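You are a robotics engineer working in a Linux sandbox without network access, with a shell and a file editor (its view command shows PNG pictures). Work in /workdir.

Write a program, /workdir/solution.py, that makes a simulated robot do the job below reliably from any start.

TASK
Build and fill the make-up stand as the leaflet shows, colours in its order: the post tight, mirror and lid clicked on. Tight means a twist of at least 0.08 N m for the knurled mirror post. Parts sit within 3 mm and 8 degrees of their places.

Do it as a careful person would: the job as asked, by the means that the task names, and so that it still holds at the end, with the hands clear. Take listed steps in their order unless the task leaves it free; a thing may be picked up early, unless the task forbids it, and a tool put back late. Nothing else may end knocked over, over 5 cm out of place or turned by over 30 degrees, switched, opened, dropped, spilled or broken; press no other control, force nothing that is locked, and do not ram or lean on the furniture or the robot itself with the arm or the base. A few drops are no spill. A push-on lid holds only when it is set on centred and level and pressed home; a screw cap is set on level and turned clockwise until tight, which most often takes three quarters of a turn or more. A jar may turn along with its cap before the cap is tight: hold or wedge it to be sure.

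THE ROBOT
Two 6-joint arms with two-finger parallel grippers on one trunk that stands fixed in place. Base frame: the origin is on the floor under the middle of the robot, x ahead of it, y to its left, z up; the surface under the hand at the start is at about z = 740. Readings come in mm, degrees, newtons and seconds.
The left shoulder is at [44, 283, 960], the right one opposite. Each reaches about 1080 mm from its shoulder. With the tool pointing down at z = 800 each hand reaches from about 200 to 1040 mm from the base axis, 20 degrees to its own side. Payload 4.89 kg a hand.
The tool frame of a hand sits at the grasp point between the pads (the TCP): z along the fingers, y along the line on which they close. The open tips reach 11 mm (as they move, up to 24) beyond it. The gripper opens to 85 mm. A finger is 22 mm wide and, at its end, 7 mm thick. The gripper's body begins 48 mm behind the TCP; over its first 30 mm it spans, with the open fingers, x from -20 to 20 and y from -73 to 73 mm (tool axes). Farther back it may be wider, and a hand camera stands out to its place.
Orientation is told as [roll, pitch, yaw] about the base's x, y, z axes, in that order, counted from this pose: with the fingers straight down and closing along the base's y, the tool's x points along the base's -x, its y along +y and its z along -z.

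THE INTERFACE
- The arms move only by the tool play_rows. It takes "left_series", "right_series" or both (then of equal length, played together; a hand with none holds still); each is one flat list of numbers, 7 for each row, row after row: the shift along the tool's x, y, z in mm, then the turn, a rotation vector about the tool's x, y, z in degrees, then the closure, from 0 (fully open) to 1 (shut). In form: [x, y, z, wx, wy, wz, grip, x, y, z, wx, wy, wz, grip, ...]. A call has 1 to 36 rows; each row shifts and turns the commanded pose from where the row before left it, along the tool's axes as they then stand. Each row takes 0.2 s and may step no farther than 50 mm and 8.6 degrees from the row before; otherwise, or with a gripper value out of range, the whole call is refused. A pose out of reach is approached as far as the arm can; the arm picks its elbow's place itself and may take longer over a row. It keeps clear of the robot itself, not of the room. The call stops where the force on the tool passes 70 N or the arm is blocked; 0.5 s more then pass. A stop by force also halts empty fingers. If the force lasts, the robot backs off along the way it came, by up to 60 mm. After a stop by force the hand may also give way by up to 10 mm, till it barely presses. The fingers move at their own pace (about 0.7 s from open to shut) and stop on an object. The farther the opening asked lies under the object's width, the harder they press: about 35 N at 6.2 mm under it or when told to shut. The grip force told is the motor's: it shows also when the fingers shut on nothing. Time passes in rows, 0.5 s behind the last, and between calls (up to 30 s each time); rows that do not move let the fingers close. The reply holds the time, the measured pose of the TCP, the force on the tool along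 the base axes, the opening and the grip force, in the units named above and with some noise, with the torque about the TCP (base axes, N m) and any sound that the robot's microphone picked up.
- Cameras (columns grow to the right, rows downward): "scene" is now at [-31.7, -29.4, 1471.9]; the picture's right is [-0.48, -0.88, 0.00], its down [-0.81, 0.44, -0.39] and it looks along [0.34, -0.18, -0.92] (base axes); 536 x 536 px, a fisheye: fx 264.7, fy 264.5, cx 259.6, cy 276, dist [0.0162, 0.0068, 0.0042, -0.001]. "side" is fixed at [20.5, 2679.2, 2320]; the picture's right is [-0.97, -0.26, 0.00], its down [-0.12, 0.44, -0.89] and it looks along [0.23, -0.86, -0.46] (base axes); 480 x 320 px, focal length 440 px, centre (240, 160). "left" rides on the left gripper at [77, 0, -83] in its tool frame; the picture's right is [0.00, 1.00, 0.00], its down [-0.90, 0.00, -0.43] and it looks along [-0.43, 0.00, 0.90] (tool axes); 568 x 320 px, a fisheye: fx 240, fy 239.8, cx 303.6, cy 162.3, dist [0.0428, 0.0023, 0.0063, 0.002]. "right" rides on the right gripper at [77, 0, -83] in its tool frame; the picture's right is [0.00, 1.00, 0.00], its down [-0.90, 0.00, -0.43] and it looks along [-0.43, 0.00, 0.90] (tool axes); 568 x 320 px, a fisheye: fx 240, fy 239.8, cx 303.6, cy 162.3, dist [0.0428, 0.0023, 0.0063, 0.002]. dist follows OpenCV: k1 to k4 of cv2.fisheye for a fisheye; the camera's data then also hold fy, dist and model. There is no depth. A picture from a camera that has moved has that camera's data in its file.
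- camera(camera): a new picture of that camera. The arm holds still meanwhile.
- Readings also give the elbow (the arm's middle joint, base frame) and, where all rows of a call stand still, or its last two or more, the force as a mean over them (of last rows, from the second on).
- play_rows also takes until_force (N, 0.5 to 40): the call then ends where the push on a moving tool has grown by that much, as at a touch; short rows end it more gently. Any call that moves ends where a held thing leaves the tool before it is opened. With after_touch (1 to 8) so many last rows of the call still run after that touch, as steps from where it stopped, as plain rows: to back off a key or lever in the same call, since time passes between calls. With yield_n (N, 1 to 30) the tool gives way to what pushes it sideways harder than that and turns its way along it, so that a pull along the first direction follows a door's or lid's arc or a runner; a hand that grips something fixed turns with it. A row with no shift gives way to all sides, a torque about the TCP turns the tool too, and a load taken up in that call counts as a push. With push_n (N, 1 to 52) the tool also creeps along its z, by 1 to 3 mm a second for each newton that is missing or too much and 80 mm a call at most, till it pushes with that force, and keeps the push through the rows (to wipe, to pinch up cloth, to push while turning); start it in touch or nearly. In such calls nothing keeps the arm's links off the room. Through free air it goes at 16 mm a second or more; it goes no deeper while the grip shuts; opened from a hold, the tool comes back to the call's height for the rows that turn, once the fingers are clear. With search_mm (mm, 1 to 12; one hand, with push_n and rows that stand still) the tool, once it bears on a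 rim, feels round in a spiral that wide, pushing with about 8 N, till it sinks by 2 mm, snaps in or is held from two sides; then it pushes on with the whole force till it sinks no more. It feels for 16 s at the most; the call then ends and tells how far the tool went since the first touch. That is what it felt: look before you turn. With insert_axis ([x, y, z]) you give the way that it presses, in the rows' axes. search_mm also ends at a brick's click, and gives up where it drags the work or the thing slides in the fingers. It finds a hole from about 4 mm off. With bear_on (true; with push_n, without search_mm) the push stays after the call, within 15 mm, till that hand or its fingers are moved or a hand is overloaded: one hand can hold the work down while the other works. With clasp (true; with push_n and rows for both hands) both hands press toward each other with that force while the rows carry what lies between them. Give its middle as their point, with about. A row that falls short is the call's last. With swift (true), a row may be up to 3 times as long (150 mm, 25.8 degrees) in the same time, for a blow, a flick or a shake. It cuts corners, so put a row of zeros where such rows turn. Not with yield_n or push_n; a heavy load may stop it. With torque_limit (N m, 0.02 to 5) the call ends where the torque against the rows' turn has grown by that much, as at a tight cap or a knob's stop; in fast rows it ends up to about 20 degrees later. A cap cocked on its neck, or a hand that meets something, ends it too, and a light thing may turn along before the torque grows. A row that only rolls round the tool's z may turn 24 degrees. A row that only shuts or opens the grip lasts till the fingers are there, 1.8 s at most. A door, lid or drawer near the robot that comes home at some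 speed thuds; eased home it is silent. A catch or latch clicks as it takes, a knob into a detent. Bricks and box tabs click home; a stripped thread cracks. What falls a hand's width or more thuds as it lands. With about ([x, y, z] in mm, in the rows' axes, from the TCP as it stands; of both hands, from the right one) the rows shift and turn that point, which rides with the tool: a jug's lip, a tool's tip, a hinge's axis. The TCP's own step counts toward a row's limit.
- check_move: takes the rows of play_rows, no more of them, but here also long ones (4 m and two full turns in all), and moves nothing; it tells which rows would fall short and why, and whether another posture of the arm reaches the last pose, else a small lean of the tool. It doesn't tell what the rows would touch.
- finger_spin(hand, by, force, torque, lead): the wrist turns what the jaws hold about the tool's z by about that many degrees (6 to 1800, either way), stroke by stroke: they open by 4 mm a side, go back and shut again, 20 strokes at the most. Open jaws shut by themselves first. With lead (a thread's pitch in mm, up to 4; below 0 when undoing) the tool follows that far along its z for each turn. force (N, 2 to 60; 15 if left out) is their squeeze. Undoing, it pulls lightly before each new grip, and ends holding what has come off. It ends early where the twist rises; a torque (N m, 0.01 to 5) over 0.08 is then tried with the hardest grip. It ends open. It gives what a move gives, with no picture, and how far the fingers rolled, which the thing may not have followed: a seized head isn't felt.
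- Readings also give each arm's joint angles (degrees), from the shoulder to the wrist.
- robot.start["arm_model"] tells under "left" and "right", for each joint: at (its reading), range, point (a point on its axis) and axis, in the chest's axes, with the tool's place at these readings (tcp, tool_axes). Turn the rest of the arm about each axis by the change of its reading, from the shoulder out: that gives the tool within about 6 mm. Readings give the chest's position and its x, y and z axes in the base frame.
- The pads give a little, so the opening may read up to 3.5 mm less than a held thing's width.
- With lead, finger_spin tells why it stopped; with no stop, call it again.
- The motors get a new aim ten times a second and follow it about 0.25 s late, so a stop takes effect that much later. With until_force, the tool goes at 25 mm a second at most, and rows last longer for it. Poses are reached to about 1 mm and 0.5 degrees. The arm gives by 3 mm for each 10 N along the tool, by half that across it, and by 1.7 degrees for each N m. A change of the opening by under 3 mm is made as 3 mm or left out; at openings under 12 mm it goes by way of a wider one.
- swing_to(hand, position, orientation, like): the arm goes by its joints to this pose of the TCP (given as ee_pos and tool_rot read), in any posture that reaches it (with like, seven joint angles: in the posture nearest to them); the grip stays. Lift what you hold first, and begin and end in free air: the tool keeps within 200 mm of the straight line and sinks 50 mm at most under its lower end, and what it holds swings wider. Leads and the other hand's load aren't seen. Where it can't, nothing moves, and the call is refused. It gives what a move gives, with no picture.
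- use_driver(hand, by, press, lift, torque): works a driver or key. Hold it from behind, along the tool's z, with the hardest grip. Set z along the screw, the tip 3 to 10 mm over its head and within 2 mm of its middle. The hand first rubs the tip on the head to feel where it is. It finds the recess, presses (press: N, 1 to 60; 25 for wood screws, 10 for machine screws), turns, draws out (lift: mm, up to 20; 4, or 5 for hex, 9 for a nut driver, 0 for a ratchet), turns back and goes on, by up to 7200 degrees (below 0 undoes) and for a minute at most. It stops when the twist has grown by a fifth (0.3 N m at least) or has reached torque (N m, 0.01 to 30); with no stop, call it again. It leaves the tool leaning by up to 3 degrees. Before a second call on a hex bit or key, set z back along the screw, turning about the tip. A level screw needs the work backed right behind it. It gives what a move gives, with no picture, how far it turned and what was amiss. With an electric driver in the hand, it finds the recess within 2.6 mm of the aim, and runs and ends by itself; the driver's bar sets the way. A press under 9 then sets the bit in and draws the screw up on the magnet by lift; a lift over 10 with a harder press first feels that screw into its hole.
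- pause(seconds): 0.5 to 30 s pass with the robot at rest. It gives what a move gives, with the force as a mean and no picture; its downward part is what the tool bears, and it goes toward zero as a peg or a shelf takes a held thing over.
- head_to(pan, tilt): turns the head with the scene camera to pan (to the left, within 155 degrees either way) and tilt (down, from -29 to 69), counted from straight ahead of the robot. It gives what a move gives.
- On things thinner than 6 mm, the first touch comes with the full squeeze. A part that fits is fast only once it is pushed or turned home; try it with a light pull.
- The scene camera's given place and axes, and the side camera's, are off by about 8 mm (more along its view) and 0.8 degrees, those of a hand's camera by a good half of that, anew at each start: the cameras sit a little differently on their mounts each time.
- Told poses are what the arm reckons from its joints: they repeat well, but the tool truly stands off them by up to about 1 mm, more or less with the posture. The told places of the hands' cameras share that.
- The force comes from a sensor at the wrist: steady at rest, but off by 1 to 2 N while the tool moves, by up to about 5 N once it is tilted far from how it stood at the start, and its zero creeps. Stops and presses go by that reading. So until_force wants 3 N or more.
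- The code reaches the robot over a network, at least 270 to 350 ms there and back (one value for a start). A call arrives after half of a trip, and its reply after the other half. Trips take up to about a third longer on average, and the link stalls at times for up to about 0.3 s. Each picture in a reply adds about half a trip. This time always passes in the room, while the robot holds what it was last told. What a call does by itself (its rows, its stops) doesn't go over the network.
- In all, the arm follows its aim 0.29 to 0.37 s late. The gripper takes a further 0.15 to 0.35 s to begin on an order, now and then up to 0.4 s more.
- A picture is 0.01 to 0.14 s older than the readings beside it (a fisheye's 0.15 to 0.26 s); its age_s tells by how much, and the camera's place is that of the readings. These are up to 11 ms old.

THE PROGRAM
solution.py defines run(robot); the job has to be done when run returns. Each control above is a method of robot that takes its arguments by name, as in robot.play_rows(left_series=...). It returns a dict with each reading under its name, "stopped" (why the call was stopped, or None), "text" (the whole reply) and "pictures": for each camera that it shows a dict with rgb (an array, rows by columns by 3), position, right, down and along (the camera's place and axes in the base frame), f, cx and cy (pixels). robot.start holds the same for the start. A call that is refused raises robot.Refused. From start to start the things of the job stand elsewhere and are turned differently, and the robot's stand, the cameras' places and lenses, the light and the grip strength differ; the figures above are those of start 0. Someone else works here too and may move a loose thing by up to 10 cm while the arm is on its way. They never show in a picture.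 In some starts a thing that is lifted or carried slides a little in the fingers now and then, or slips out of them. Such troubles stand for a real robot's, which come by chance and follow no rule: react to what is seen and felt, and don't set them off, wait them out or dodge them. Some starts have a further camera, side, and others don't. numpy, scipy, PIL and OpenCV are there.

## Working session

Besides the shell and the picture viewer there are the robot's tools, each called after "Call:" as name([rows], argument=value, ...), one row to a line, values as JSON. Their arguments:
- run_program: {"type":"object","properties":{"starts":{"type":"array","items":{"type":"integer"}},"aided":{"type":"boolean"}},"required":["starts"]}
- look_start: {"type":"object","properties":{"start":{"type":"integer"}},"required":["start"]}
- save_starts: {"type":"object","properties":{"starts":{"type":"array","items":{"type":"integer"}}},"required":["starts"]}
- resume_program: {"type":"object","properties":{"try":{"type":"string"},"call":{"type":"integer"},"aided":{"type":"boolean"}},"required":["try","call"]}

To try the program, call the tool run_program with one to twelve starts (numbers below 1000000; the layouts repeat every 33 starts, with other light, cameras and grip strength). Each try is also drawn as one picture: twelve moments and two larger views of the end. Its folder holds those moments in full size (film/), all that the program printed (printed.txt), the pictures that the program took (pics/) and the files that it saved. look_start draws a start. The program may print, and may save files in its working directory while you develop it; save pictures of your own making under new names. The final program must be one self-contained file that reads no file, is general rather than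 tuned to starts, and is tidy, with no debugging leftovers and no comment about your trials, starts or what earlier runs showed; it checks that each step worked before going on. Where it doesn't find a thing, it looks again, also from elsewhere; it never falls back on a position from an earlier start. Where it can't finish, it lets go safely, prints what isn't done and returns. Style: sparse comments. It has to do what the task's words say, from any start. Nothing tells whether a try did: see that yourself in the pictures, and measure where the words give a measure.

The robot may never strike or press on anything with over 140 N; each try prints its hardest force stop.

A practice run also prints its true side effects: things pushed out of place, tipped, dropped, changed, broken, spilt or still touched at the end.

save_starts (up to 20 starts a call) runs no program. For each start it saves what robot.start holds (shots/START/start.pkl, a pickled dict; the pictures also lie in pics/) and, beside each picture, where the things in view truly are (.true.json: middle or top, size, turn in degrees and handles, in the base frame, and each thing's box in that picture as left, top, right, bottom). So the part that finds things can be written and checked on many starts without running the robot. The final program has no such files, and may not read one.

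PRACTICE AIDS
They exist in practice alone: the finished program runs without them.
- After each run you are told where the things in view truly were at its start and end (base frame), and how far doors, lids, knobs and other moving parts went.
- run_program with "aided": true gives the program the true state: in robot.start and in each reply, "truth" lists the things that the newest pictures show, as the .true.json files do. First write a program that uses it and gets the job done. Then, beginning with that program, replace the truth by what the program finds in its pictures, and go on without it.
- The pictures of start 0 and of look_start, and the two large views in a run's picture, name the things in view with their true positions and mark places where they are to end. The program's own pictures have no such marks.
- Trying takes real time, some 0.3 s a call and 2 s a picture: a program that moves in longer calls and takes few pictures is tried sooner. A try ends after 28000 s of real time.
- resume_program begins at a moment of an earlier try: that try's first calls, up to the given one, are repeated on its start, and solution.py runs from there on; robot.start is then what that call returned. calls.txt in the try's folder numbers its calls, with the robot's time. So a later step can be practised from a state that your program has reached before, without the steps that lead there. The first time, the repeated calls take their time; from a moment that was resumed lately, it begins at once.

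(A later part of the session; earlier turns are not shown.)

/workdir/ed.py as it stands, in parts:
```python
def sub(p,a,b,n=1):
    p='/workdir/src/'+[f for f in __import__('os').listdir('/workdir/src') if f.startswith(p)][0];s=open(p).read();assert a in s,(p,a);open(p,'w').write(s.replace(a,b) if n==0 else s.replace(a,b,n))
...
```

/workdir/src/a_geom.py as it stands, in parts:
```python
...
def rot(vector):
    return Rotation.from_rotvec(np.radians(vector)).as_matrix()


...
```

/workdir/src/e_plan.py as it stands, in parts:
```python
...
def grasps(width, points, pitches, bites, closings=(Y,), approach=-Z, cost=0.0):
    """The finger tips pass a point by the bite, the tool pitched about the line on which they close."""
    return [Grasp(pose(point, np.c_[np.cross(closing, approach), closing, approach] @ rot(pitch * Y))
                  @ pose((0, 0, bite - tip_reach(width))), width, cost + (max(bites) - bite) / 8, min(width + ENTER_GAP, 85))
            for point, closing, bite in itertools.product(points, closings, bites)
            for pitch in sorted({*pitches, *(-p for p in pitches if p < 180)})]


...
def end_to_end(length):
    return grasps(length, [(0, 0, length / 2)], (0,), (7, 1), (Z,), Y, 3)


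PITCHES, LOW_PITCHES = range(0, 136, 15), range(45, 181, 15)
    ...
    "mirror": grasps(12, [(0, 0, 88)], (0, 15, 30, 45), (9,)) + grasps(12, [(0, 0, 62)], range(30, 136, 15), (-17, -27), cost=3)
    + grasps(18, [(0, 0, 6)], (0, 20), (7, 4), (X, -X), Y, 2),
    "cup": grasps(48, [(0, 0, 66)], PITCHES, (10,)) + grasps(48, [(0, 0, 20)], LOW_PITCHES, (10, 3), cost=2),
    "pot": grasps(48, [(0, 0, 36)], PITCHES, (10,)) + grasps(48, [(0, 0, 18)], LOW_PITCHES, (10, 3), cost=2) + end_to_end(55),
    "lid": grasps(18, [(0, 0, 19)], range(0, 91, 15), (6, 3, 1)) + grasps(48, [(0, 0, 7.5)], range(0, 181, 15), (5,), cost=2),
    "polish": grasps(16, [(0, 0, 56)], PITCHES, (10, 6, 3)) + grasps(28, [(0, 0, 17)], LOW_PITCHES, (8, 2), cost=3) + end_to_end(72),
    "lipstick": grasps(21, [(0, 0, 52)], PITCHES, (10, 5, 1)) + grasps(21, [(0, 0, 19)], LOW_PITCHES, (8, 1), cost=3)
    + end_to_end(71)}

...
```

```bash
cd /workdir; cat src/f_job.py
```

```text
# ---------------------------------------------------------------- the robot's skills

SURVEY = ((600, 330, 1020, 0, 85), (620, 60, 1020, 0, 55), (790, 150, 980, 90, 85), (830, 400, 980, -90, 30))
FOUND, SURE = 0.3, 0.45
MOVED = 7
TWIST, PITCH = 0.14, 1.25


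class Worker:
    def __init__(self, robot):
        self.world, self.surveys, self.misses = World(), 0, 0
        self.arms = [Arm(robot, side, self.world) for side in SIDES]
        self.arms[0].other, self.arms[1].other = self.arms[::-1]

    def holder(self):
        return next((arm for arm in self.arms if arm.held), None)

    def survey(self):
        """Pictures of the whole table, from other places each time."""
        views, stray = [], np.array([-15, 40, 10]) * (self.surveys % 3) * (-1) ** self.surveys
        self.surveys += 1
        for arm, (x, y, z, yaw, opening) in itertools.product(self.arms, SURVEY):
            arm.opening = opening
            arm.move(arm.within_reach(tool_pose((x, y * SIDES[arm.side], z) + stray, yaw * SIDES[arm.side])))
            views.append(arm.look())
        return views

    def look_round(self, spot, height, arm=None):
        """Pictures of a spot from three sides."""
        arm = arm or self.holder() or self.arms[int(spot[1] < 0)]
        arm.opening, views = arm.opening if arm.held else 85, []
        for yaw in (80, 0, -80):
            tool = tool_pose((*spot[:2], height), yaw + yaw_of(np.c_[spot - arm.shoulder]))
            for rise in (0, 25, 50, 80, 120):
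                with contextlib.suppress(NoWay):
                    arm.move(arm.within_reach(shifted(tool, 15 * tool[:3, 0] + rise * Z)), least=8)
                    views.append(arm.look())
                    break
        return views

    def calibrate(self, arm):
        """Measures how the arm's camera sits on its mount, from close views of the base."""
        base = self.world.base
        for _ in range(3):
            views = self.look_round(base.centre, 865, arm)
            if views and max(self.track(view, base) for view in views[::-1][:1] + views[:1]) < MOVED:
                self.world.calibrate(views, (4, 3, 2, 2))
                log("mount", arm.side, arm.mount[:3, 3], turn_of(arm.mount[:3, :3]), base.at[:3, 3])  #D
                return

    def overviews(self, thing):
        """Pictures in which to search for a thing: round where it was last seen, of the whole table, round the base."""
        world = self.world
        if thing.last_seen is not None:
            yield self.look_round(thing.last_seen, 930), (thing.last_seen, 300)
        if not self.holder():
            yield self.survey(), None
        for x, y in itertools.product((-130, 130), (-90, 90)) if world.base.at is not None else ():
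            spot = apply(world.base.at, (x, y, 0))
            yield self.look_round(spot, 930), (spot, 300)

    def find(self, thing, guesses=()):
        """Searches for a thing, and checks each likely place from close by."""
        world, ruled_out, best = self.world, [], (FOUND, None)
        loose = thing not in (world.base, world.rack)
        if loose and thing.at is not None:
            world.lose(thing)
        elif thing.at is not None:
            thing.last_seen = thing.centre
        for views, near in self.overviews(thing):
            if loose and near:
                self.review_carriers(views, near[0])
            for _ in range(3):
                if not views or world.locate(thing, views, near, loose, guesses, ruled_out) < FOUND / 2:
                    break
                ruled_out.append(thing.centre)
                close = self.look_round(thing.centre, thing.centre[2] + thing.shape.size + 35) or views
                rating = world.locate(thing, close, (thing.centre, 90), loose, guesses)
                if rating > SURE:
                    world.attach(thing)
                    return self.review_parts(views if near else close, thing.centre, thing)
                best = max(best, (rating, thing.at), key=lambda pair: pair[0])
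            if loose:
                thing.at = None
        if best[1] is None:
            raise Missing(f"the {thing.name} can't be found")
        world.put(thing, best[1])

    def review_carriers(self, views, spot):
        for carrier in self.world.base, self.world.rack:
            if norm((carrier.centre - spot)[:2]) < 130 + carrier.shape.size and self.world.refine(carrier, views) < FOUND:
                self.find(carrier)

    def review_parts(self, views, spot, *known):
        """Notes what has been knocked out of place round a spot."""
        world = self.world
        for thing in filter(is_round, world.scene(*known, *(arm.held for arm in self.arms))):
            if norm(thing.centre - spot) < 250 and world.colour_score(thing, views) < -0.2:
                log("knocked", thing.name, world.colour_score(thing, views))  #D
                before = thing.at
                if world.locate(thing, views, (thing.centre, 250), True, [before]) < SURE:
                    thing.at = before
                    if thing not in world.carrier:
                        world.lose(thing)
                elif mismatch(thing, thing.at, before)[0] > 4:
                    world.carrier.pop(thing, None)

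    def reassess(self, arm):
        """Looks over the place where a hand has met something."""
        spot, arm.upset = arm.upset, None
        with contextlib.suppress(NoWay):
            arm.back_off(80)
        views = self.look_round(spot, 950, arm)
        if views:
            self.review_carriers(views, spot)
            self.review_parts(views, spot)

    def track(self, view, thing):
        """Brings a thing's pose up to date, looking all round if in doubt, and gives how far that moved it."""
        world, before, points = self.world, thing.at, thing.shape.skin(12)[0]

        def shift():
            return np.median(norm(apply(thing.at, points) - apply(before, points)))
        rating = world.track(thing, view)
        log("  track", thing.name, round(rating, 2), (thing.at - before)[:3, 3])  #D
        if world.check_ends(thing, [view]) or rating < FOUND or shift() > MOVED:
            self.find(thing, [before, thing.at])
            thing.at = aligned(thing, thing.at, before)
        return shift()

    def watch(self, arm, thing):
        """Makes sure that a thing is still where it was, and gives the picture."""
        view, here, opening = arm.look(), arm.aim, arm.opening
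        if self.track(view, self.world.carrier.get(thing, thing)) > MOVED:
            raise Moved(f"the {thing.name} is not where it was")
        if arm.aim is here:
            return view
        arm.opening = opening
        arm.move(here)
        return arm.look()

    def close_on(self, arm, thing, grasp):
        """Goes the last bit to a grasp and shuts the fingers."""
        tool = thing.at @ grasp.tool
        if arm.go(tool, step=3, until_force=6):
            if norm((arm.at - tool)[:3, 3]) > 4:
                raise Trouble(f"the fingers met something on their way to the {thing.name}")
            arm.go(shifted(arm.aim, 0.8 * Z))
        elif kind(thing) == "divider" and grasp.width > 4 and arm.go(shifted(tool, -4 * Z), step=1.2, until_force=4):
            arm.go(shifted(arm.aim, 1.5 * Z))
        arm.grip(grasp.width - 7)
        slip = (inv(tool) @ arm.at)[:3, 3]
        log("  gripped", arm.width, slip, arm.force)  #D
        if not max(grasp.width - 4, 2) < arm.width < grasp.width + 2.5:
            arm.grip(grasp.opening)
            raise Trouble(f"the fingers missed the {thing.name}")
        arm.grasp = grasp.tool @ pose(slip * (1, 0, 1))

    def take_hold(self, thing, way):
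        """Looks from over the carrier's load and again from over the thing, then takes hold of it."""
        world, arm, tool = self.world, way.arm, thing.at @ way.grasp.tool
        tips, back = apply(tool, (0, 0, tip_reach(way.grasp.width)))[2], backwards(tool)
        high, low = (max(35, max(map(top_of, things)) + 15 - tips) for things in (world.group(world.carrier.get(thing, thing)), [thing]))
        arm.opening = way.grasp.opening
        log("pick", thing.name, arm.side, round(way.cost, 1), "tilt", round(angle(tool[:3, 2], -Z)), "yaw", round(yaw_of(tool[:3, :3] @ DOWN)), tool[:3, 3])  #D
        for rise in (high, low) if high > low + 30 else (low,):
            arm.move(arm.within_reach(shifted(tool, rise * back)))
            self.watch(arm, thing)
        tool = thing.at @ way.grasp.tool
        try:
            arm.go(shifted(tool, 0.8 * low * back))
            self.close_on(arm, thing, way.grasp)
        except Trouble:
            arm.barred.append(tool)
            arm.upset = tool[:3, 3]
            if thing not in (world.base, world.rack):
                thing.taken_from = thing.at
                world.lose(thing)
            raise

    def pick(self, thing, way):
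        self.take_hold(thing, way)
        self.world.carrier.pop(thing, None)
        way.arm.held, thing.taken_from = thing, thing.at
        way.arm.back_off(25)

    def slide(self, carrier, site):
        way = plan(self.arms, carrier, carrier.at, site)
        if not way:
            raise Trouble(f"the {carrier.name} can't be taken hold of")
        self.take_hold(carrier, way)
        arm = way.arm
        arm.play(between(carrier.at, site, 5, 2) @ arm.grasp, until_force=20)
        self.world.put(carrier, arm.at @ inv(arm.grasp))
        self.world.put(carrier, standing(*carrier.at[:2, 3], yaw_of(carrier.at)))
        arm.grip(way.grasp.opening)
        arm.back_off(60)
        self.track(arm.look(), carrier)

    def hand_over(self, thing, give, meeting, take):
        giver, taker = give.arm, take.arm
        self.pick(thing, give)
        giver.move(meeting @ giver.grasp)
        taker.opening = take.grasp.opening
        log("handover", giver.aim[:3, 2], (meeting @ take.grasp.tool)[:3, 2])  #D
        try:
            taker.move(thing.at @ take.grasp.tool @ pose(-55 * Z))
            view, before = taker.look(), thing.at
            fit([view], [thing, giver.hand], [([thing], giver.at, (2, 2, 2, 2, 3, 2))], (7, 5, 3, 2))
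            log("  held out", round(support([view], [thing, giver.hand], [thing]), 2), (thing.at - before)[:3, 3], turn_of(thing.at[:3, :3] @ before[:3, :3].T))  #D
            taker.go(thing.at @ take.grasp.tool @ pose(-40 * Z))
            self.close_on(taker, thing, take.grasp)
        except Trouble:
            taker.go(taker.aim @ pose(-50 * Z), step=10)
            taker.park()
            raise
        giver.release(give.grasp.opening)
        taker.held, thing.taken_from = thing, thing.at
        giver.go(giver.aim @ pose(-70 * Z), step=10)
        giver.park()

    def sight(self, arm, seat):
        """Measures the seat and the thing in the hand in one picture, and gives how far the thing has slid."""
        world, thing = self.world, arm.held
        view = self.watch(arm, seat.anchor) if seat.anchor else arm.look()
        if seat.anchor in world.carrier:
            world.refine(seat.anchor, [view], (1, 1, 0.01, 0.01, 0.01, 0.01), (4, 2, 2))
        before, points = thing.at, thing.shape.skin(12)[0]
        world.locate_in_hand(thing, view)
        arm.grasp = inv(thing.at) @ arm.at
        return norm(apply(thing.at, points) - apply(before, points)).max()

    def hover(self, arm, seat, steepest):
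        """Brings the held thing over its seat, and gives the turn in which it is to go in."""
        thing = arm.held
        for _ in range(3):
            costs = hold_costs(arm, thing, seat.at, Grasp(arm.grasp, arm.width, 0, None), steepest)
            if costs.min() == np.inf:
                raise NoWay(f"the {thing.name} can't be put there as it is held")
            costs += angle((seat.at @ turns_of(thing) @ arm.grasp)[:, :3, 0], arm.aim[:3, 0]) / 200
            turn = turns_of(thing)[costs.argmin()]
            log("place", thing.name, arm.side, round(costs.min(), 1), "yaw", round(yaw_of((seat.at @ turn @ arm.grasp)[:3, :3] @ DOWN)), seat.at[:3, 3])  #D
            arm.move(shifted(seat.at @ turn @ arm.grasp, (seat.entry + SAG + 8) * Z))
            if self.sight(arm, seat) < 5:
                arm.go(shifted(seat.at @ turn @ arm.grasp, (seat.entry + 7) * Z), step=3, until_force=6)
                if self.sight(arm, seat) < 3:
                    return turn
        raise Trouble(f"the {thing.name} keeps sliding in the fingers")

    def place(self, arm, seat, steepest=STEEPEST):
        thing, width = arm.held, arm.width
        turn, arm.heard = self.hover(arm, seat, steepest), ""
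        if seat.anchor and kind(thing) == "divider":
            self.slot_in(arm, seat.at @ turn, seat.entry > FRAME_DEPTH)
        else:
            home = seat.at @ turn @ arm.grasp
            arm.settle(shifted(home, (seat.entry + 4) * Z))
            self.sink(arm, home, min((seat.entry + seat.catch) / 2, seat.catch + 6) if seat.anchor else 12)
        threaded = seat.anchor and kind(thing) == "post"
        if threaded:
            self.screw(arm)
        fast = threaded or not seat.catch or self.click(arm, 7)
        if not fast and not self.misses:
            raise Trouble(f"the {thing.name} does not click on")
        arm.release(width + LEAVE_GAP)
        thing.at = seat.at @ turn
        arm.back_off(45)
        if not fast:
            self.push_home(arm, thing)

    def touch_down(self, arm, home, force=4):
        """Lowers the hand till it bears, and gives how far above home that is."""
        if not arm.go(shifted(arm.aim, -((arm.aim - home)[2, 3] + 30) * Z), step=1.2, until_force=force):
            raise Trouble("the hand finds no support")
        log("  lowered", (inv(home) @ arm.at)[:3, 3])  #D
        return (arm.at - home)[2, 3]

    def sink(self, arm, home, limit):
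        """Lowers the held thing till it bears, and feels for the way in if that is too high up."""
        if self.touch_down(arm, home) > limit:
            arm.play(np.array([arm.aim] * 2), push_n=9, search_mm=4, insert_axis=(-Z @ arm.aim[:3, :3]).tolist())
            if (arm.at - home)[2, 3] > limit:
                raise Trouble(f"the {arm.held.name} does not go in")

    def wipe(self, arm, goal, stations):
        """Leads the held divider through stations, each reached in so many rows.

        A station gives the heights of the near and the far end over the frame, the shifts along and across,
        and how wide the divider wipes along, across, and with its far end."""
        half, end = arm.held.shape.high[0], np.sign(arm.grasp[0, 0])
        counts, *columns = np.array(stations, float).T
        rows = np.arange(1, counts.sum() + 1)
        near, far, along, across, *widths = (np.interp(rows, np.cumsum(counts), column) for column in columns)
        stir, sway, swing = (width * np.sin(2 * np.pi * rows / period) for width, period in zip(widths, (12, 14, 17)))
        shifts = np.c_[end * (along + stir), across + sway + swing / 2, FRAME_DEPTH + (near + far) / 2]
        turns = np.degrees(end * np.c_[0 * rows, far - near, -swing] / (2 * half))
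        if arm.play(goal @ pose(shifts, rot(turns)) @ arm.grasp, until_force=18):
            raise Trouble(f"the {arm.held.name} does not go in")
        log("  wiped", stations[-1][1:3], (inv(arm.aim) @ arm.at)[:3, 3] * (-end, 1, -1), arm.force @ arm.at[:3, :3] * (-end, 1, -1), end * (np.array(arm.reading[arm.side + "_ft_torque"]) @ arm.at[:3, :3]))  #D

    def slot_in(self, arm, goal, crossing):
        """Levels a divider on the frame beside its grooves, then eases it in: near end, far end, middle."""
        if crossing:
            self.wipe(arm, goal, [(0, 21, 21, 0, 0, 0, 0, 0), (6, 18, 18, 0, 8, 2.6, 0, 0), (42, 10, 10, 0, 8, 2.6, 0, 0),
                                  (24, 7, 7, 0, 8, 0.3, 0, 0)])
        else:
            self.wipe(arm, goal, [(0, 7, 7, 0, 0, 0, 0, 0), (6, 7, 7, 0, 8, 0, 0, 0)])
        level = goal @ pose(FRAME_DEPTH * Z) @ arm.grasp
        self.touch_down(arm, level)
        arm.go(shifted(arm.aim, -8.5 * Z), step=1)
        slid = (arm.at - level)[2, 3]
        log("  lowered", np.array([0, 0, -slid]), arm.force)  #D
        arm.go(shifted(level, (slid + 2) * Z), step=3)
        if not -3.5 < slid < 9:
            raise Trouble(f"the {arm.held.name} does not bear on the frame")
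        arm.grasp, play = pose(slid * Z) @ arm.grasp, 2.5 if crossing else 3.4
        self.wipe(arm, goal, [(0, 2, 2, 0, 8, 0, 0, 0), (10, 1.5, 5, 0, 0, 0, 0, 0), (3, 1.5, 5, 0, 0, 0, 2, 0),
                              (18, 0.5, 5, -2.4, 0, 0, 2, 0), (32, -2.5, 3, -play, 0, 0, 2, 0),
                              (21, -2.5, 2.5, play, 0, 0, 1.8, 0), (14, -1.8, 1.5, play, 0, 0, 0.4, 0),
                              (8, -1.8, 0, play + 0.2, 0, 0, 0, 2.5), (43, -1.8, -2.2, play + 0.5, 0, 0, 0, 2.5),
                              (4, -2, -2.4, play, 0, 1.2, 1.2, 1.5), (58, -4.5, -4.5, play - 0.5, 0, 1.8, 1.6, 2),
                              (5, -5, -5, play - 0.5, 0, 0, 0, 0)])
        if self.touch_down(arm, goal @ arm.grasp) > 3.3:
            raise Trouble(f"the {arm.held.name} does not go in")

    def click(self, arm, steps):
        """Presses down, a little harder with each step, and tells whether a snap was heard."""
        for _ in range(steps):
            arm.go(shifted(arm.aim, -2 * Z), step=1)
            log("  press", arm.at[:3, 3], arm.force)  #D
            if "snap" in arm.heard or arm.force[2] > 42:
                break
        arm.go(shifted(arm.aim, (arm.at - arm.aim)[2, 3] * Z), step=2)
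        return "snap" in arm.heard

    def push_home(self, arm, thing):
        """Presses on a part's top with the shut fingers, which can push harder than they can hold."""
        self.watch(arm, thing)
        top = pose(apply(thing.at, thing.shape.high * Z), arm.aim[:3, :3]) @ pose(-tip_reach(0) * Z)
        arm.go(shifted(top, 22 * Z), step=8)
        arm.grip(0)
        self.touch_down(arm, top)
        fast = self.click(arm, 14)
        arm.back_off(30)
        if not fast:
            raise Trouble(f"the {thing.name} does not click on")

    def screw(self, arm):
        arm.held = None
        for _ in range(3):
            arm.call("finger_spin", hand=arm.side, by=1300, force=20, torque=TWIST, lead=PITCH)
            if "torque asked for" in arm.reading["text"]:
                return
        raise Trouble("the post does not get tight")
```

```bash
cd /workdir; cat src/g_job.py
```

```text
# ---------------------------------------------------------------- the job

class Job(Worker):
    def __init__(self, robot):
        super().__init__(robot)
        self.seats, self.rack_home, self.arranged = {}, None, False

    def take_stock(self):
        """Finds everything, reads the leaflet and measures the cameras."""
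        world, views = self.world, self.survey()
        world.table = Table(views)
        for carrier in world.base, world.rack:
            if world.locate(carrier, views) < FOUND:
                self.find(carrier)
            world.calibrate(views, (8, 5, 3, 2))
        for thing in world.things.values():
            if thing.at is None and world.locate(thing, views) < FOUND:
                thing.at = None
        world.calibrate(views, (4, 3, 2))
        log("table", world.table.__dict__)  #D
        orders = world.read_leaflet(views)
        for thing in world.things.values():
            if thing.at is None:
                self.find(thing)
        for arm in self.arms[::-1]:
            self.calibrate(arm)
        self.lay_out(orders)

    def lay_out(self, orders):
        """The parts' places, in the order of the leaflet's steps."""
        things, base = self.world.things, self.world.base
        seats = {"long divider": Seat(standing(0, FRAME_Y, 0, PLATE), base, FRAME_DEPTH)}
        for name, x in zip(("first", "second", "third"), (0, -36, 36)):
            seats[name + " short divider"] = Seat(standing(x, FRAME_Y, 90, PLATE), base, 30)
        seats["post"] = Seat(standing(0, STUD_Y, 0, PLATE), base, 10, 4)
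        seats["mirror"] = Seat(standing(0, STUD_Y, 0, PLATE + 62.5), base, 13, 3)
        seats["cup"] = Seat(standing(-108, RING_Y, 0, PLATE), base, 6)
        seats["pot"] = Seat(standing(108, RING_Y, 0, PLATE), base, 6)
        seats["lid"] = Seat(standing(0, 0, 0, 50), things["pot"], 5, 1.5)
        for row, y in ROWS.items():
            for hue, x in zip(orders[row], COLUMNS):
                seats[f"{hue} {row}"] = Seat(standing(x, y, 0, PLATE), base, 30)
        self.seats = {things[name]: seat for name, seat in seats.items()}

    @staticmethod
    def steepest(thing):
        return 5 if kind(thing) == "post" else 35

    def fittings(self):
        """For each part and grasp, the tool poses on the base that put it in among the parts before it."""
        base, fittings = self.world.base, {}
        stand = [Thing(base.name, base.shape, standing(0, 0))]
        for thing, seat in self.seats.items():
            at, fittings[thing] = stand[0 if seat.anchor is base else -1].at @ seat.offset, []
            for grasp in grasps_of(thing):
                if angle(grasp.tool[:3, 2], -Z) < self.steepest(thing) and grasp.cost < 1.2:
                    tools = at @ turns_of(thing) @ grasp.tool
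                    points, radii = hand_points(round(grasp.width + LEAVE_GAP))
                    clear = clearance(apply(tools, points), radii, stand) > 1.5
                    fittings[thing].append((grasp, inv(stand[0].at) @ tools[clear]))
            stand.append(Thing(thing.name, thing.shape, at))
        return fittings

    def fitters(self, thing):
        """The arms that can reach a part's place."""
        tools = self.world.base.at @ np.concatenate([tools for _, tools in self.fittings[thing]])
        return [arm for arm in self.arms if effort(arm, tools).min() < np.inf]

    def make_room(self, carrier, needs):
        for _ in range(6):
            site, blockers = best_site(self.world, self.arms, carrier, needs)
            if np.allclose(site, carrier.at):
                return
            way = [Thing(carrier.name, carrier.shape, at) for at in between(carrier.at, site, 30, 10)]
            for blocker in blockers:
                if not self.restage(blocker, self.arms, keep_out=way):
                    raise Trouble(f"the {blocker.name} can't be moved out of the way")
            self.slide(carrier, site)

    def arrange(self):
        """Slides the rack and the base, where that is needed, to where the arms can work on them."""
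        world, arms, parts = self.world, self.arms, self.undone()
        if self.holder():
            self.put_down(self.holder())
        for part in parts:
            if part.at is None:
                self.recover(part)
        racked = [thing for thing in parts if world.carrier.get(thing) is world.rack]
        if racked:
            before = world.rack.at
            self.make_room(world.rack, [(inv(world.rack.at) @ thing.at @ np.concatenate(
                [turns_of(thing) @ grasp.tool for grasp, _ in self.fittings[thing]]), dict.fromkeys(arms, 0)) for thing in racked])
            if self.rack_home is None and not np.allclose(before, world.rack.at):
                self.rack_home = before
        needs = []
        for thing in parts:
            ways = {arm: [tools for grasp, tools in self.fittings[thing]
                          if hold_costs(arm, thing, thing.at, grasp).min() < np.inf] for arm in arms}
            if thing in racked and any(ways.values()):
                taker = max(arms, key=lambda arm: len(ways[arm]))
                needs.append((np.concatenate(ways[taker]), {taker: 0, taker.other: np.inf}))
            else:
                needs.append((np.concatenate([tools for _, tools in self.fittings[thing]]),
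                              {arm: 0 if ways[arm] else 3 for arm in arms}))
        self.make_room(world.base, needs)
        self.arranged = True

    def stagings(self, thing, users, keep_out, tilts):
        yaws = {0: (0,)} if is_round(thing) else {}
        for spot, tilt in itertools.product(itertools.islice(free_spots(self.world, thing, users, keep_out), 6), tilts):
            for yaw in yaws.get(tilt, range(0, 360 if tilt else 180, 45)):
                yield resting(thing, spot, yaw, tilt)

    def lay_downs(self, thing, keep_out=()):
        """Poses in the open at which to let go of a thing: upright, any way up, and just over the table."""
        users, rests = self.fitters(thing) or self.arms, RESTS[kind(thing)]
        for tilts, rise in ((0,), 0), (rests, 0), (rests, 5):
            yield from (shifted(at, rise * Z) for at in self.stagings(thing, users, keep_out, tilts))

    def put_down(self, arm, keep_out=()):
        """Frees a hand by setting what it holds on the table, and sees how that has come to rest."""
        thing = arm.held
        for at in self.lay_downs(thing, keep_out):
            with contextlib.suppress(NoWay):
                self.place(arm, Seat(at))
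            if not arm.held:
                return self.find(thing, [at])
        raise Trouble(f"there is no place to put the {thing.name} down")

    def takings(self, thing):
        return sorted((way for arm in self.arms for way in holds(arm, thing, thing.at)), key=lambda way: way.cost)

    def restage(self, thing, users, goal=None, keep_out=()):
        """Moves a thing to where, and turns it to how, one of the users can take it on to the goal; tells if it could."""
        def onward(at):
            return goal is None or plan(users, thing, at, goal, self.steepest(thing))

        def carry(at):
            way = plan(self.arms, thing, thing.at, at)
            if way:
                self.pick(thing, way)
                self.place(way.arm, Seat(at))
            return way

        takings = self.takings(thing)
        if not takings:
            return False
        upright = list(itertools.islice(filter(onward, self.stagings(thing, users, keep_out, (0,))), 4))
        if any(map(carry, upright)):
            return True
        if upright and is_round(thing) and kind(thing) != "lid":
            for at in self.stagings(thing, users, keep_out, (max(RESTS[kind(thing)][:2]),)):
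                if plan(self.arms, thing, at, upright[0]) and carry(at):
                    return True
        for at, giver in itertools.product([goal][:goal is not None] + upright[:1], self.arms):
            handover = plan_handover(giver, thing, at, self.steepest(thing))
            if handover:
                self.hand_over(thing, *handover)
                if at is not goal:
                    self.place(giver.other, Seat(at))
                return True
        for way in takings[:6]:
            if any(hold_costs(way.arm, thing, at, way.grasp, STEEPEST).min() < np.inf for at in self.lay_downs(thing, keep_out)):
                self.pick(thing, way)
                self.put_down(way.arm, keep_out)
                return True
        return False

    def crowd(self, thing, at, distance):
        """The parts that could be taken away from round a pose of a thing, the nearest first."""
        points, undone = apply(at, thing.shape.skin(12)[0]), self.undone()
        gaps = {other: other.distance(points).min() for other in self.seats if other is not thing and other.at is not None
                and (other in undone or kind(other) in ("cup", "polish", "lipstick"))}
        return [other for other in sorted(gaps, key=gaps.get) if gaps[other] < distance]

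    def clear_around(self, thing):
        """Moves other parts away till the hand has room to take a part and to put it in its place."""
        goal, earlier = self.seats[thing].at, list(self.seats)[:list(self.seats).index(thing)]
        keep_out = [Thing("spot", Shape(rod("table", 90, (0, 1))), standing(*at[:2, 3])) for at in (thing.at, goal)]
        if self.takings(thing):
            others = [other for other in self.crowd(thing, goal, 90) if other not in earlier]
            if any(self.restage(other, self.arms, keep_out=keep_out) for other in others):
                return
        else:
            crowd = self.crowd(thing, thing.at, 90)[:4]
            for count in range(1, len(crowd) + 1):
                with self.world.without(crowd[:count]):
                    helps = self.takings(thing)
                if helps and all(self.restage(other, self.arms, keep_out=keep_out) for other in crowd[:count]) and (
                        self.restage(thing, self.arms, keep_out=keep_out)):
                    return
        self.find(thing)
        raise Trouble(f"the {thing.name} can't be taken")

    def undone(self):
        return [thing for thing in self.seats if self.world.carrier.get(thing) is not self.world.base]

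    def in_place(self, thing):
        goal = self.seats[thing].at
        return norm((thing.centre - apply(goal, thing.shape.centre)) * (1, 1, 0.7)) < 2.6 and mismatch(thing, thing.at, goal)[1] < 6

    def sits(self, thing, views):
        """Whether the pictures show a part in its place."""
        world, start, ideas = self.world, thing.at, []
        for rise in (0, 8, 16) if kind(thing) == "divider" else (0,):
            thing.at = shifted(start, rise * Z)
            ideas.append((world.refine(thing, views, SETTLED, (4, 3, 2)) - rise / 200, thing.at))
        edges, thing.at = max(ideas, key=lambda idea: idea[0])
        world.check_ends(thing, views)
        log("  seated", thing.name, round(edges, 2), round(world.colour_score(thing, views), 2), apply(inv(self.seats[thing].at) @ thing.at, thing.shape.centre) - thing.shape.centre, round(mismatch(thing, thing.at, self.seats[thing].at)[1], 1))  #D
        return edges + world.colour_score(thing, views) / 2 > 0.1 and self.in_place(thing)

    def approve(self, thing, views=()):
        """Counts a part as done if it is seen in its place, from all round if need be."""
        world, at = self.world, thing.at
        world.carrier[thing] = world.base
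        if not (views and self.sits(thing, views)):
            thing.at = at
            views = self.look_round(thing.centre, 880) or views
            if not (views and world.refine(world.base, views) > FOUND and self.sits(thing, views)):
                self.find(thing, [thing.at])
                if not self.in_place(thing):
                    return
                world.carrier[thing] = world.base
        if kind(thing) in ("divider", "post", "mirror"):
            thing.at = aligned(thing, self.seats[thing].at, thing.at)

    def recover(self, thing):
        """Finds a part that has fallen. One that has dropped neatly into its place may stay there."""
        seat = self.seats[thing]
        self.find(thing, [at for at in (thing.taken_from, seat.at) if at is not None])
        if thing is self.undone()[0] and not seat.catch and self.in_place(thing):
            self.approve(thing)

    def advance(self, thing):
        """Takes one step towards having a part in its place."""
        world, seat, arm = self.world, self.seats[thing], self.holder()
        if arm and (arm.held is not thing or self.misses >= (1 if kind(thing) == "divider" else 2)):
            self.misses = 0
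            return self.put_down(arm)
        for part in self.undone():
            if part.at is None:
                return self.recover(part)
        if not arm:
            if any(self.restage(other, self.arms) for other in self.crowd(thing, seat.at, 2)):
                return
            way = plan(self.arms, thing, thing.at, seat.at, self.steepest(thing))
            if not way:
                return self.prepare(thing)
            self.pick(thing, way)
            arm, self.misses = way.arm, 0
        try:
            self.place(arm, seat, self.steepest(thing))
        except NoWay:
            return self.put_down(arm) if arm.held else None
        view = arm.look()
        self.track(view, world.base)
        self.approve(thing, [] if kind(thing) == "divider" else [view])

    def prepare(self, thing):
        """Does something about a part that no arm can take straight to its place."""
        racked, goal = self.world.carrier.get(thing) is self.world.rack, self.seats[thing]
        if racked or not self.fitters(thing):
            self.arrange()
            if plan(self.arms, thing, thing.at, goal.at, self.steepest(thing)):
                return
        if racked or not self.restage(thing, self.fitters(thing), goal.at):
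            self.clear_around(thing)

    def persist(self, step, finished):
        """Repeats a step, whatever goes wrong in it, till it is finished."""
        for arm in self.arms:
            arm.barred = []
        troubles = collections.Counter()
        for _ in range(30):
            if finished():
                return
            try:
                for arm in self.arms:
                    if arm.upset is not None:
                        self.reassess(arm)
                step()
            except Trouble as trouble:
                log("TROUBLE", trouble)  #D
                self.misses += not isinstance(trouble, Moved)
                self.withdraw()
                troubles[str(trouble)] += 1
                if troubles[str(trouble)] >= trouble.patience:
                    raise
        raise Trouble("a step keeps failing")

    def withdraw(self):
        for arm in self.arms:
            if arm.aim[2, 3] < TABLE + 200:
                with contextlib.suppress(Trouble):
                    arm.back_off(30)

    def inspect(self):
        """Looks the whole stand over once more."""
        world, base = self.world, self.world.base
        views = self.look_round(apply(base.at, (0, FRAME_Y, 0)), 900)
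        world.refine(base, views)
        for thing in self.seats:
            if kind(thing) not in ("divider", "post"):
                self.approve(thing, views)

    def build(self):
        world = self.world
        self.persist(self.take_stock, lambda: self.seats)
        self.persist(self.arrange, lambda: self.arranged)
        for _ in range(3):
            for part in self.seats:
                self.persist(lambda: self.advance(self.undone()[0]), lambda: part not in self.undone())
            self.inspect()
            if not self.undone():
                break
        if self.rack_home is not None:
            self.persist(lambda: self.slide(world.rack, self.rack_home),
                         lambda: mismatch(world.rack, world.rack.at, self.rack_home)[0] < 15)

    def leave(self):
        """Sets down whatever is still held and takes the hands away."""
        for arm in self.arms:
            with contextlib.suppress(Trouble):
                if arm.held:
                    self.put_down(arm)
            with contextlib.suppress(Trouble):
                if arm.held:
                    arm.go(shifted(arm.aim, -250 * Z), step=4, until_force=4)
                    arm.release(arm.width + LEAVE_GAP)
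                    arm.back_off(60)
                arm.park()


def run(robot):
    job = Job(robot)
    try:
        job.build()
    except Trouble as trouble:
        print("Stopped:", trouble)
    finally:
        job.leave()
    if job.undone() or not job.seats:
        print("Not done:", ", ".join(thing.name for thing in job.undone()) or "the whole stand")
```

```bash
cd /workdir; cat sb.py; echo ------; cat x_drop.py; echo ------; cat allfake.sh; echo; cat fake.py; echo -----; cat dr.py; cat fin.py; cat /tmp/f.sh; cat ed.py
```

```text
"""sb.py [v] from-to | ids: parts that fall near their seat and come to a leaning rest; can they be taken?"""
from rb import *
def make2(i):
    f,J=arranged(i%33);W=J.world;g=np.random.default_rng(i);parts=list(J.seats);k=i%len(parts);T=parts[k]
    for t in parts[:k]: t.at=J.seats[t].at;W.carrier[t]=W.base
    W.carrier.pop(T,None);S=J.seats[T].at;O=W.scene(T);fl=Floor(O);sk=T.shape.uncut.skin(3)[0];R=RESTS[kind(T)]
    for _ in range(10):
        tilt=g.choice([t for t in R if 45<abs(t)<140]) if kind(T)!='lid' else g.choice(R)
        yaw=yaw_of(S)+(g.normal(0,15) if kind(T) in('divider','mirror') else g.uniform(0,360))
        ax=rot(yaw*Z)@rot(tilt*X);p=S[:3,3]+g.normal(0,15,3)+(ax[:,2]*(1,1,0))*T.shape.high[2]*.6
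        at=fl.settle(sk,pose(p-ax@T.shape.centre,ax)[None])[0]
        for it in range(80):
            s=g.choice((.3,1,3));c=apply(at,T.shape.centre);A=rot(g.normal(0,s,(30,3))*(1,1,.1))@at[:3,:3]
            tr=fl.settle(sk,pose(c+g.normal(0,.1*s,(30,3))-A@T.shape.centre,A));h=apply(tr,T.shape.centre[None])[:,0,2]
            if h.min()<c[2]: at=tr[h.argmin()]
        if apply(at,T.shape.centre)[2]<800 and mismatch(T,at,S)[0]>5: break
    T.at=unrolled(T,at);return f,J,T
def near(i):
    f,J,T=make2(i);d=(apply(inv(J.world.base.at),T.centre).round().tolist(),round(angle(T.at[:3,2],Z)))
    if 'full' in sys.argv: return go(f,J,T,(i,)+d)
    ok=J.takings(T)
    if not ok:
        with J.world.without(J.crowd(T,T.at,90)[:4]): ok=J.takings(T)
    return (i,)+d,T.name,'ok' if ok else 'NO',0,0,set()
if __name__=='__main__':
    A=sys.argv[1:];verbose='v' in A;quiet(verbose);A=[a for a in A if a not in('v','full')]
    S=range(*map(int,A[0].split('-'))) if '-' in A[0] else list(map(int,A))
    summary(list(map(near,S)) if verbose else multiprocessing.Pool(2).map(near,S,1))
------


class Dropper(Job):
    P = 0.7
    def hover(self, arm, seat, steepest):
        thing, rng = arm.held, self.rng
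        first = seat.anchor and thing.name not in self.tried
        if seat.anchor: self.tried.add(thing.name)
        if rng.random() < (self.P if first else 0.04):
            costs = hold_costs(arm, thing, seat.at, Grasp(arm.grasp, arm.width, 0, None), steepest)
            if costs.min() < np.inf:
                costs += angle((seat.at @ turns_of(thing) @ arm.grasp)[:, :3, 0], arm.aim[:3, 0]) / 200
                arm.other.park()
                tools = arm.route(shifted(seat.at @ turns_of(thing)[costs.argmin()] @ arm.grasp, (seat.entry + SAG + 8) * Z))
                k = int(np.clip(rng.uniform(-0.1, 1.1), 0, 1) * (len(tools) - 1))
                if k: arm.play(tools[:k])
                arm.held = None; arm.opening = min(85, arm.width + 9)
                arm.play(np.concatenate([tools[k:k + 3], tools[min(k + 2, len(tools) - 1)][None]]))
                thing.at = arm.at @ inv(arm.grasp); self.world.lose(thing)
                log("DROP", thing.name, k, len(tools), arm.reading["time_s"], thing.last_seen.round()); self.drops += 1
                raise Trouble(f"the {thing.name} was dropped")
        return super().hover(arm, seat, steepest)

    def click(self, arm, steps):
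        if steps == 7 and self.rng.random() < 0.7:
            log("NOCLICK"); return False
        return super().click(arm, steps)

    def advance(self, thing):
        if max(a.reading["time_s"] for a in self.arms) > self.until: raise TimeoutError
        return super().advance(thing)


def run(robot):
    job = Dropper(robot); world = job.world; out = []
    job.rng, job.tried, job.drops = np.random.default_rng(int(1000 * sum(robot.start["left_ee_pos"]))), set(), 0
    job.persist(job.take_stock, lambda: job.seats); job.persist(job.arrange, lambda: job.arranged)
    for part in list(job.seats):
        now = max(a.reading["time_s"] for a in job.arms); job.until = now + 700
        if now > 3600: out.append("time"); break
        if part not in job.seats: continue
        try:
            job.persist(lambda: job.advance(job.undone()[0]), lambda: part not in job.undone())
        except (Trouble, TimeoutError) as t:
            bad = job.undone()[0]
            log("FAIL", bad.name, repr(t)); out.append(bad.name); job.leave()
            for other in list(job.seats):
                if other is bad or (bad.name, other.name) in (("post", "mirror"), ("pot", "lid")) or bad.name == "long divider" and "short" in other.name:
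                    del job.seats[other]
    else:
        if not out: job.inspect(); out += ["undone " + t.name for t in job.undone()]
    print(job.drops, "drops;", out); job.leave()
------
cd /workdir; (python fake.py q $(seq ${1:-0} 2 ${2:-32}) > /tmp/f0.txt 2>&1 &  python fake.py q $(seq $((${1:-0}+1)) 2 ${2:-32}) > /tmp/f1.txt 2>&1; wait); cat /tmp/f0.txt /tmp/f1.txt | sort -n | sed 's/array//g; s/set()//' | cut -c1-230

"""Kinematic stand-in for the robot: checks planning on all layouts without pictures."""
import dev
from dev import *
import traceback
class Fake:
    class Refused(Exception): pass
    def __init__(s):
        s.T={'left':tool_pose((607,222,1090)),'right':tool_pose((657,-242,1006))};s.w={'left':85.,'right':85.};s.t=0;s.start=s.reply();s.job=None
    def reply(s,stopped=None):
        r={'time_s':round(s.t,1),'stopped':stopped,'text':'heard: snap\ntorque asked for'}
        for h in SIDES:
            r[h+'_ee_pos']=s.T[h][:3,3].copy();r[h+'_tool_rot']=Rotation.from_matrix(s.T[h][:3,:3]@DOWN).as_euler('xyz',degrees=True);r[h+'_width']=s.w[h];r[h+'_force']=[0,0,0];r[h+'_mean force']=[0,0,0]
        return r
    def play_rows(s,**k):
        for h in SIDES:
            if h+'_series' in k:
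                R=np.reshape(k[h+'_series'],(-1,7))
                assert len(R)<=36
                for r in R:
                    if norm(r[:3])>50 or norm(r[3:6])>8.6 and (norm(r[3:5])>1e-6 or abs(r[5])>24): raise s.Refused(str(r))
                    s.T[h]=s.T[h]@pose(r[:3],rot(r[3:6]));s.t+=.2
                    a=[a for a in s.job.arms if a.side==h][0]
                    if a.spare(s.T[h][None])[0]<0: print('OUT OF REACH',h,s.T[h][:3,3])
                o=85*(1-R[-1,6]);s.w[h]=o if o>=s.w[h] or len(R)>1 and not a.held else (s.w[h] if a.held else max(o+7 if o>0 else s.w[h]-14,0))
        s.t+=.9
        return s.reply('touch' if k.get('until_force')==4 else None)
    def finger_spin(s,**k): return s.reply()
def fake_job(n,rng=None):
    f=Fake();J=Job(f);f.job=J;W=J.world;rng=np.random.default_rng(n)
    T={t.name:t for t in true_things(n)}
    W.table=Table.__new__(Table);W.table.front,W.table.left,W.table.right=567,650,-650
    W.put(W.base,T['base'].at);W.put(W.rack,T['rack'].at)
    W.fixtures=[Thing('leaflet',LEAFLET,pose((1075,-60,740),rot(-90*Z)@rot(60*X))),Thing("carton", CARTON, standing(1115, 0))]
    for t in truth(n):
        if 'post' in t['name']:
            p=W.things['post'];a=rot(rng.uniform(0,360)*Z)@rot(98*X);p.at=Floor([]).settle(p.shape.skin(2)[0],pose(np.array(t['centre'])-a@p.shape.centre,a)[None])[0]
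    for k,t in W.things.items():
        if t.at is None and k in T: t.at=T[k].at
    for t in W.things.values():
        while t.at is None:
            p=np.array([rng.uniform(640,1000),rng.uniform(-520,300),750])
            if min(o.distance(p[None])[0] for o in W.scene()+W.fixtures)>55: t.at=standing(*p[:2])
    J.lay_out({r:HUES for r in ROWS});J.track=lambda *a:0;J.touch_down=lambda arm,home,force=4:(arm.go(home,step=1.2),0)[1];J.sight=lambda *a:0;W.refine=lambda *a:1;J.find=lambda t,*a:setattr(t,"at",t.taken_from) if t.at is None else 0;J.review_carriers=J.review_parts=lambda *a:0;J.slot_in=lambda arm,goal,c:arm.go(goal@arm.grasp,step=.2);J.sits=lambda *a:True;J.inspect=lambda:0
    for a in J.arms: a.look=lambda:0
    return f,J
if __name__=='__main__':
    L=[]
    for n in map(int,sys.argv[2:]):
        dev.log=(lambda *a:print(*a) if not str(a[0]).startswith(('  ','{')) and len(a)>1 else 0) if sys.argv[1]=='v' else (lambda *a:L.append(a))
        L.clear();f,J=fake_job(n);t0=time.time()
        try: J.build();res='ok'
        except Trouble as e: res=str(e)
        print(n,res,'sim',round(f.t),'cpu',round(time.time()-t0),'picks',sum(a[0]=='pick' for a in L),[a[1:] for a in L if a[0]=='site' and a[3] is not None and (np.any(a[3][0]) or a[3][1])],{str(a[1]) for a in L if a[0]=='TROUBLE'},flush=True)
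-----
"""dr.py run : one line per drop"""
import sys,glob,re
for d in sorted(glob.glob(f'runs/{sys.argv[1]}_*')):
    L=open(d+'/log.txt').read().split('\n');look=0;out=[];cur=None
    for n,l in enumerate(L):
        if l.startswith('  look'): look=int(l.split()[1]);t=float(l.split()[3])
        if l.startswith('DROP') or 'slipped out' in l and 'TROUBLE' in l:
            cur=[('D ' if l[0]=='D' else 'S ')+re.sub(r'^(DROP|TROUBLE the) ','',l).replace(' divider','').replace(' slipped out of the fingers','').split('[')[0].rsplit(' ',2 if l[0]=='D' else 0)[0],f'L{n+1} k{look+1}'];out.append(cur)
        elif cur is not None and l.startswith('locate') and len(cur)==2: cur.append(re.sub(r'[^\d. -]','',l).replace('. ',' ').strip().replace('  ',' '))
        elif cur is not None and l.startswith('pick'): cur.append('p')
        elif cur is not None and l.startswith('handover'): cur.append('h')
        elif l.startswith(('TROUBLE','FAIL')) and 'dropped' not in l:
            if cur is None: cur=['-',f'L{n+1} k{look}'];out.append(cur)
            cur.append('FAIL' if l[0]=='F' else '!'+'_'.join(l.split()[-2:]))
            if l[0]=='F': cur=None
        elif l.startswith('  seated') and cur is not None and not any(x.startswith(('pick','place')) and cur[0][2:7] in x for x in L[n:n+25]): cur=None
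    print(d[5:])
    for o in out:
        if len(sys.argv)>2 or any(x[0] in '!FS' for x in o):
            import itertools
            print('  ',' '.join(k+(f'*{c}' if c>1 else '') for k,c in ((k,len(list(g))) for k,g in itertools.groupby(o)))[:230])
"""fin.py runs : final true offsets (aided runs) and those seen"""
from tv import *
import re
for run in sys.argv[1:]:
  for dn in sorted(glob.glob(f'runs/{run}*')):
    lines=[l for l in open(dn+'/log.txt') if l.startswith('  seated')][-17:]
    seen={re.match(r'  seated ([a-z ]+) ',l)[1]:np.array(re.search(r'\[(.*)\]',l)[1].split(),float) for l in lines}
    print(dn[5:],' '.join(f"{n.split()[0][:3]}{v[:2].round(1)}" for n,v in seen.items() if 'lips' in n),'worst other',max((round(norm(v[:2]),1),n) for n,v in seen.items() if 'lips' not in n))
f() { awk -v a=$2 -v n=$3 'NR>=a && !/^   rate|mouth|settle|resync/ {print; if(++c>=n) exit}' runs/${R:-022}_start$1/log.txt | sed "s/; the commanded pose.*//; s/\['stopped in row//; s/(.* hand): //; s/  */ /g" | cut -c1-135; echo; }
def sub(p,a,b,n=1):
    p='/workdir/src/'+[f for f in __import__('os').listdir('/workdir/src') if f.startswith(p)][0];s=open(p).read();assert a in s,(p,a);open(p,'w').write(s.replace(a,b) if n==0 else s.replace(a,b,n))
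def cut(p,a,b,new):
    p='/workdir/src/'+[f for f in __import__('os').listdir('/workdir/src') if f.startswith(p)][0];s=open(p).read();i=s.index(a);j=s.index(b,i) if b else len(s);open(p,'w').write(s[:i]+new+s[j:])
```

```bash
cd /workdir; export OMP_NUM_THREADS=1; cat > /tmp/e.py <<'E'
from ed import *
sub('e_','''    + grasps(18, [(0, 0, 6)], (0, 20), (7, 4), (X, -X), Y, 2),''','''    + grasps(18, [(0, 0, 6)], (0, 20), (7, 4), (X, -X), Y, 2)
    + [grasp for x, y, _ in (rot(30 * Z).T, rot(-30 * Z).T) for grasp in grasps(18, [(0, 0, 6)], (0, 20, 60), (3,), (x, -x), y, 6)],''')
sub('e_','''    "polish": grasps(16, [(0, 0, 56)], PITCHES, (10, 6, 3)) + grasps(28, [(0, 0, 17)], LOW_PITCHES, (8, 2), cost=3) + end_to_end(72),
''','''    "polish": grasps(16, [(0, 0, 56)], PITCHES, (10, 6, 3)) + grasps(28, [(0, 0, 17)], LOW_PITCHES, (8, 2), cost=3) + end_to_end(72)
    + grasps(28, [(0, 0, 6)], range(105, 166, 20), (2,), cost=7) + grasps(16, [(0, 0, 68)], (60, 75, 90), (2,), cost=7),
''')
sub('e_','''    + end_to_end(71)}''','''    + end_to_end(71) + grasps(21, [(0, 0, 67)], (75, 90), (2,), cost=7)}''')
E
python sb.py 0-170 2>&1 | cut -c1-200 | tail -25 > /tmp/sb_before.txt; cat /tmp/sb_before.txt; PYTHONPATH=. python /tmp/e.py; time python sb.py 0-170 2>&1 | cut -c1-200 | tail -25
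```

```text
170 picks Counter({0: 170}) cpu max 0
(5, [18.0, 113.0, 28.0], 98) mirror NO 0 0 set()
(22, [30.0, 90.0, 21.0], 107) mirror NO 0 0 set()
(39, [6.0, 102.0, 23.0], 105) mirror NO 0 0 set()
(56, [-20.0, -6.0, 50.0], 90) mirror NO 0 0 set()
(61, [23.0, 24.0, 39.0], 120) orange polish NO 0 0 set()
(62, [50.0, 44.0, 32.0], 107) pink polish NO 0 0 set()
(73, [-19.0, 112.0, 20.0], 106) mirror NO 0 0 set()
(99, [31.0, 17.0, 38.0], 115) orange lipstick NO 0 0 set()
(107, [-16.0, -10.0, 50.0], 90) mirror NO 0 0 set()
(118, [41.0, -90.0, 14.0], 96) purple lipstick NO 0 0 set()
(124, [-7.0, 98.0, 23.0], 107) mirror NO 0 0 set()
(127, [82.0, 71.0, 28.0], 122) lid NO 0 0 set()
(130, [47.0, 25.0, 38.0], 118) pink polish NO 0 0 set()
(131, [2.0, 17.0, 38.0], 114) purple polish NO 0 0 set()
(141, [36.0, -8.0, 50.0], 90) mirror NO 0 0 set()
(158, [6.0, -17.0, 50.0], 90) mirror NO 0 0 set()
(161, [69.0, 52.0, 29.0], 137) lid NO 0 0 set()
170 picks Counter({0: 170}) cpu max 0
(5, [18.0, 113.0, 28.0], 98) mirror NO 0 0 set()
(22, [30.0, 90.0, 21.0], 107) mirror NO 0 0 set()
(39, [6.0, 102.0, 23.0], 105) mirror NO 0 0 set()
(99, [31.0, 17.0, 38.0], 115) orange lipstick NO 0 0 set()
(107, [-16.0, -10.0, 50.0], 90) mirror NO 0 0 set()
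(124, [-7.0, 98.0, 23.0], 107) mirror NO 0 0 set()
(127, [82.0, 71.0, 28.0], 122) lid NO 0 0 set()
(131, [2.0, 17.0, 38.0], 114) purple polish NO 0 0 set()
(158, [6.0, -17.0, 50.0], 90) mirror NO 0 0 set()
(161, [69.0, 52.0, 29.0], 137) lid NO 0 0 set()
real	4m9.830s
user	8m7.898s
sys	0m2.033s
```

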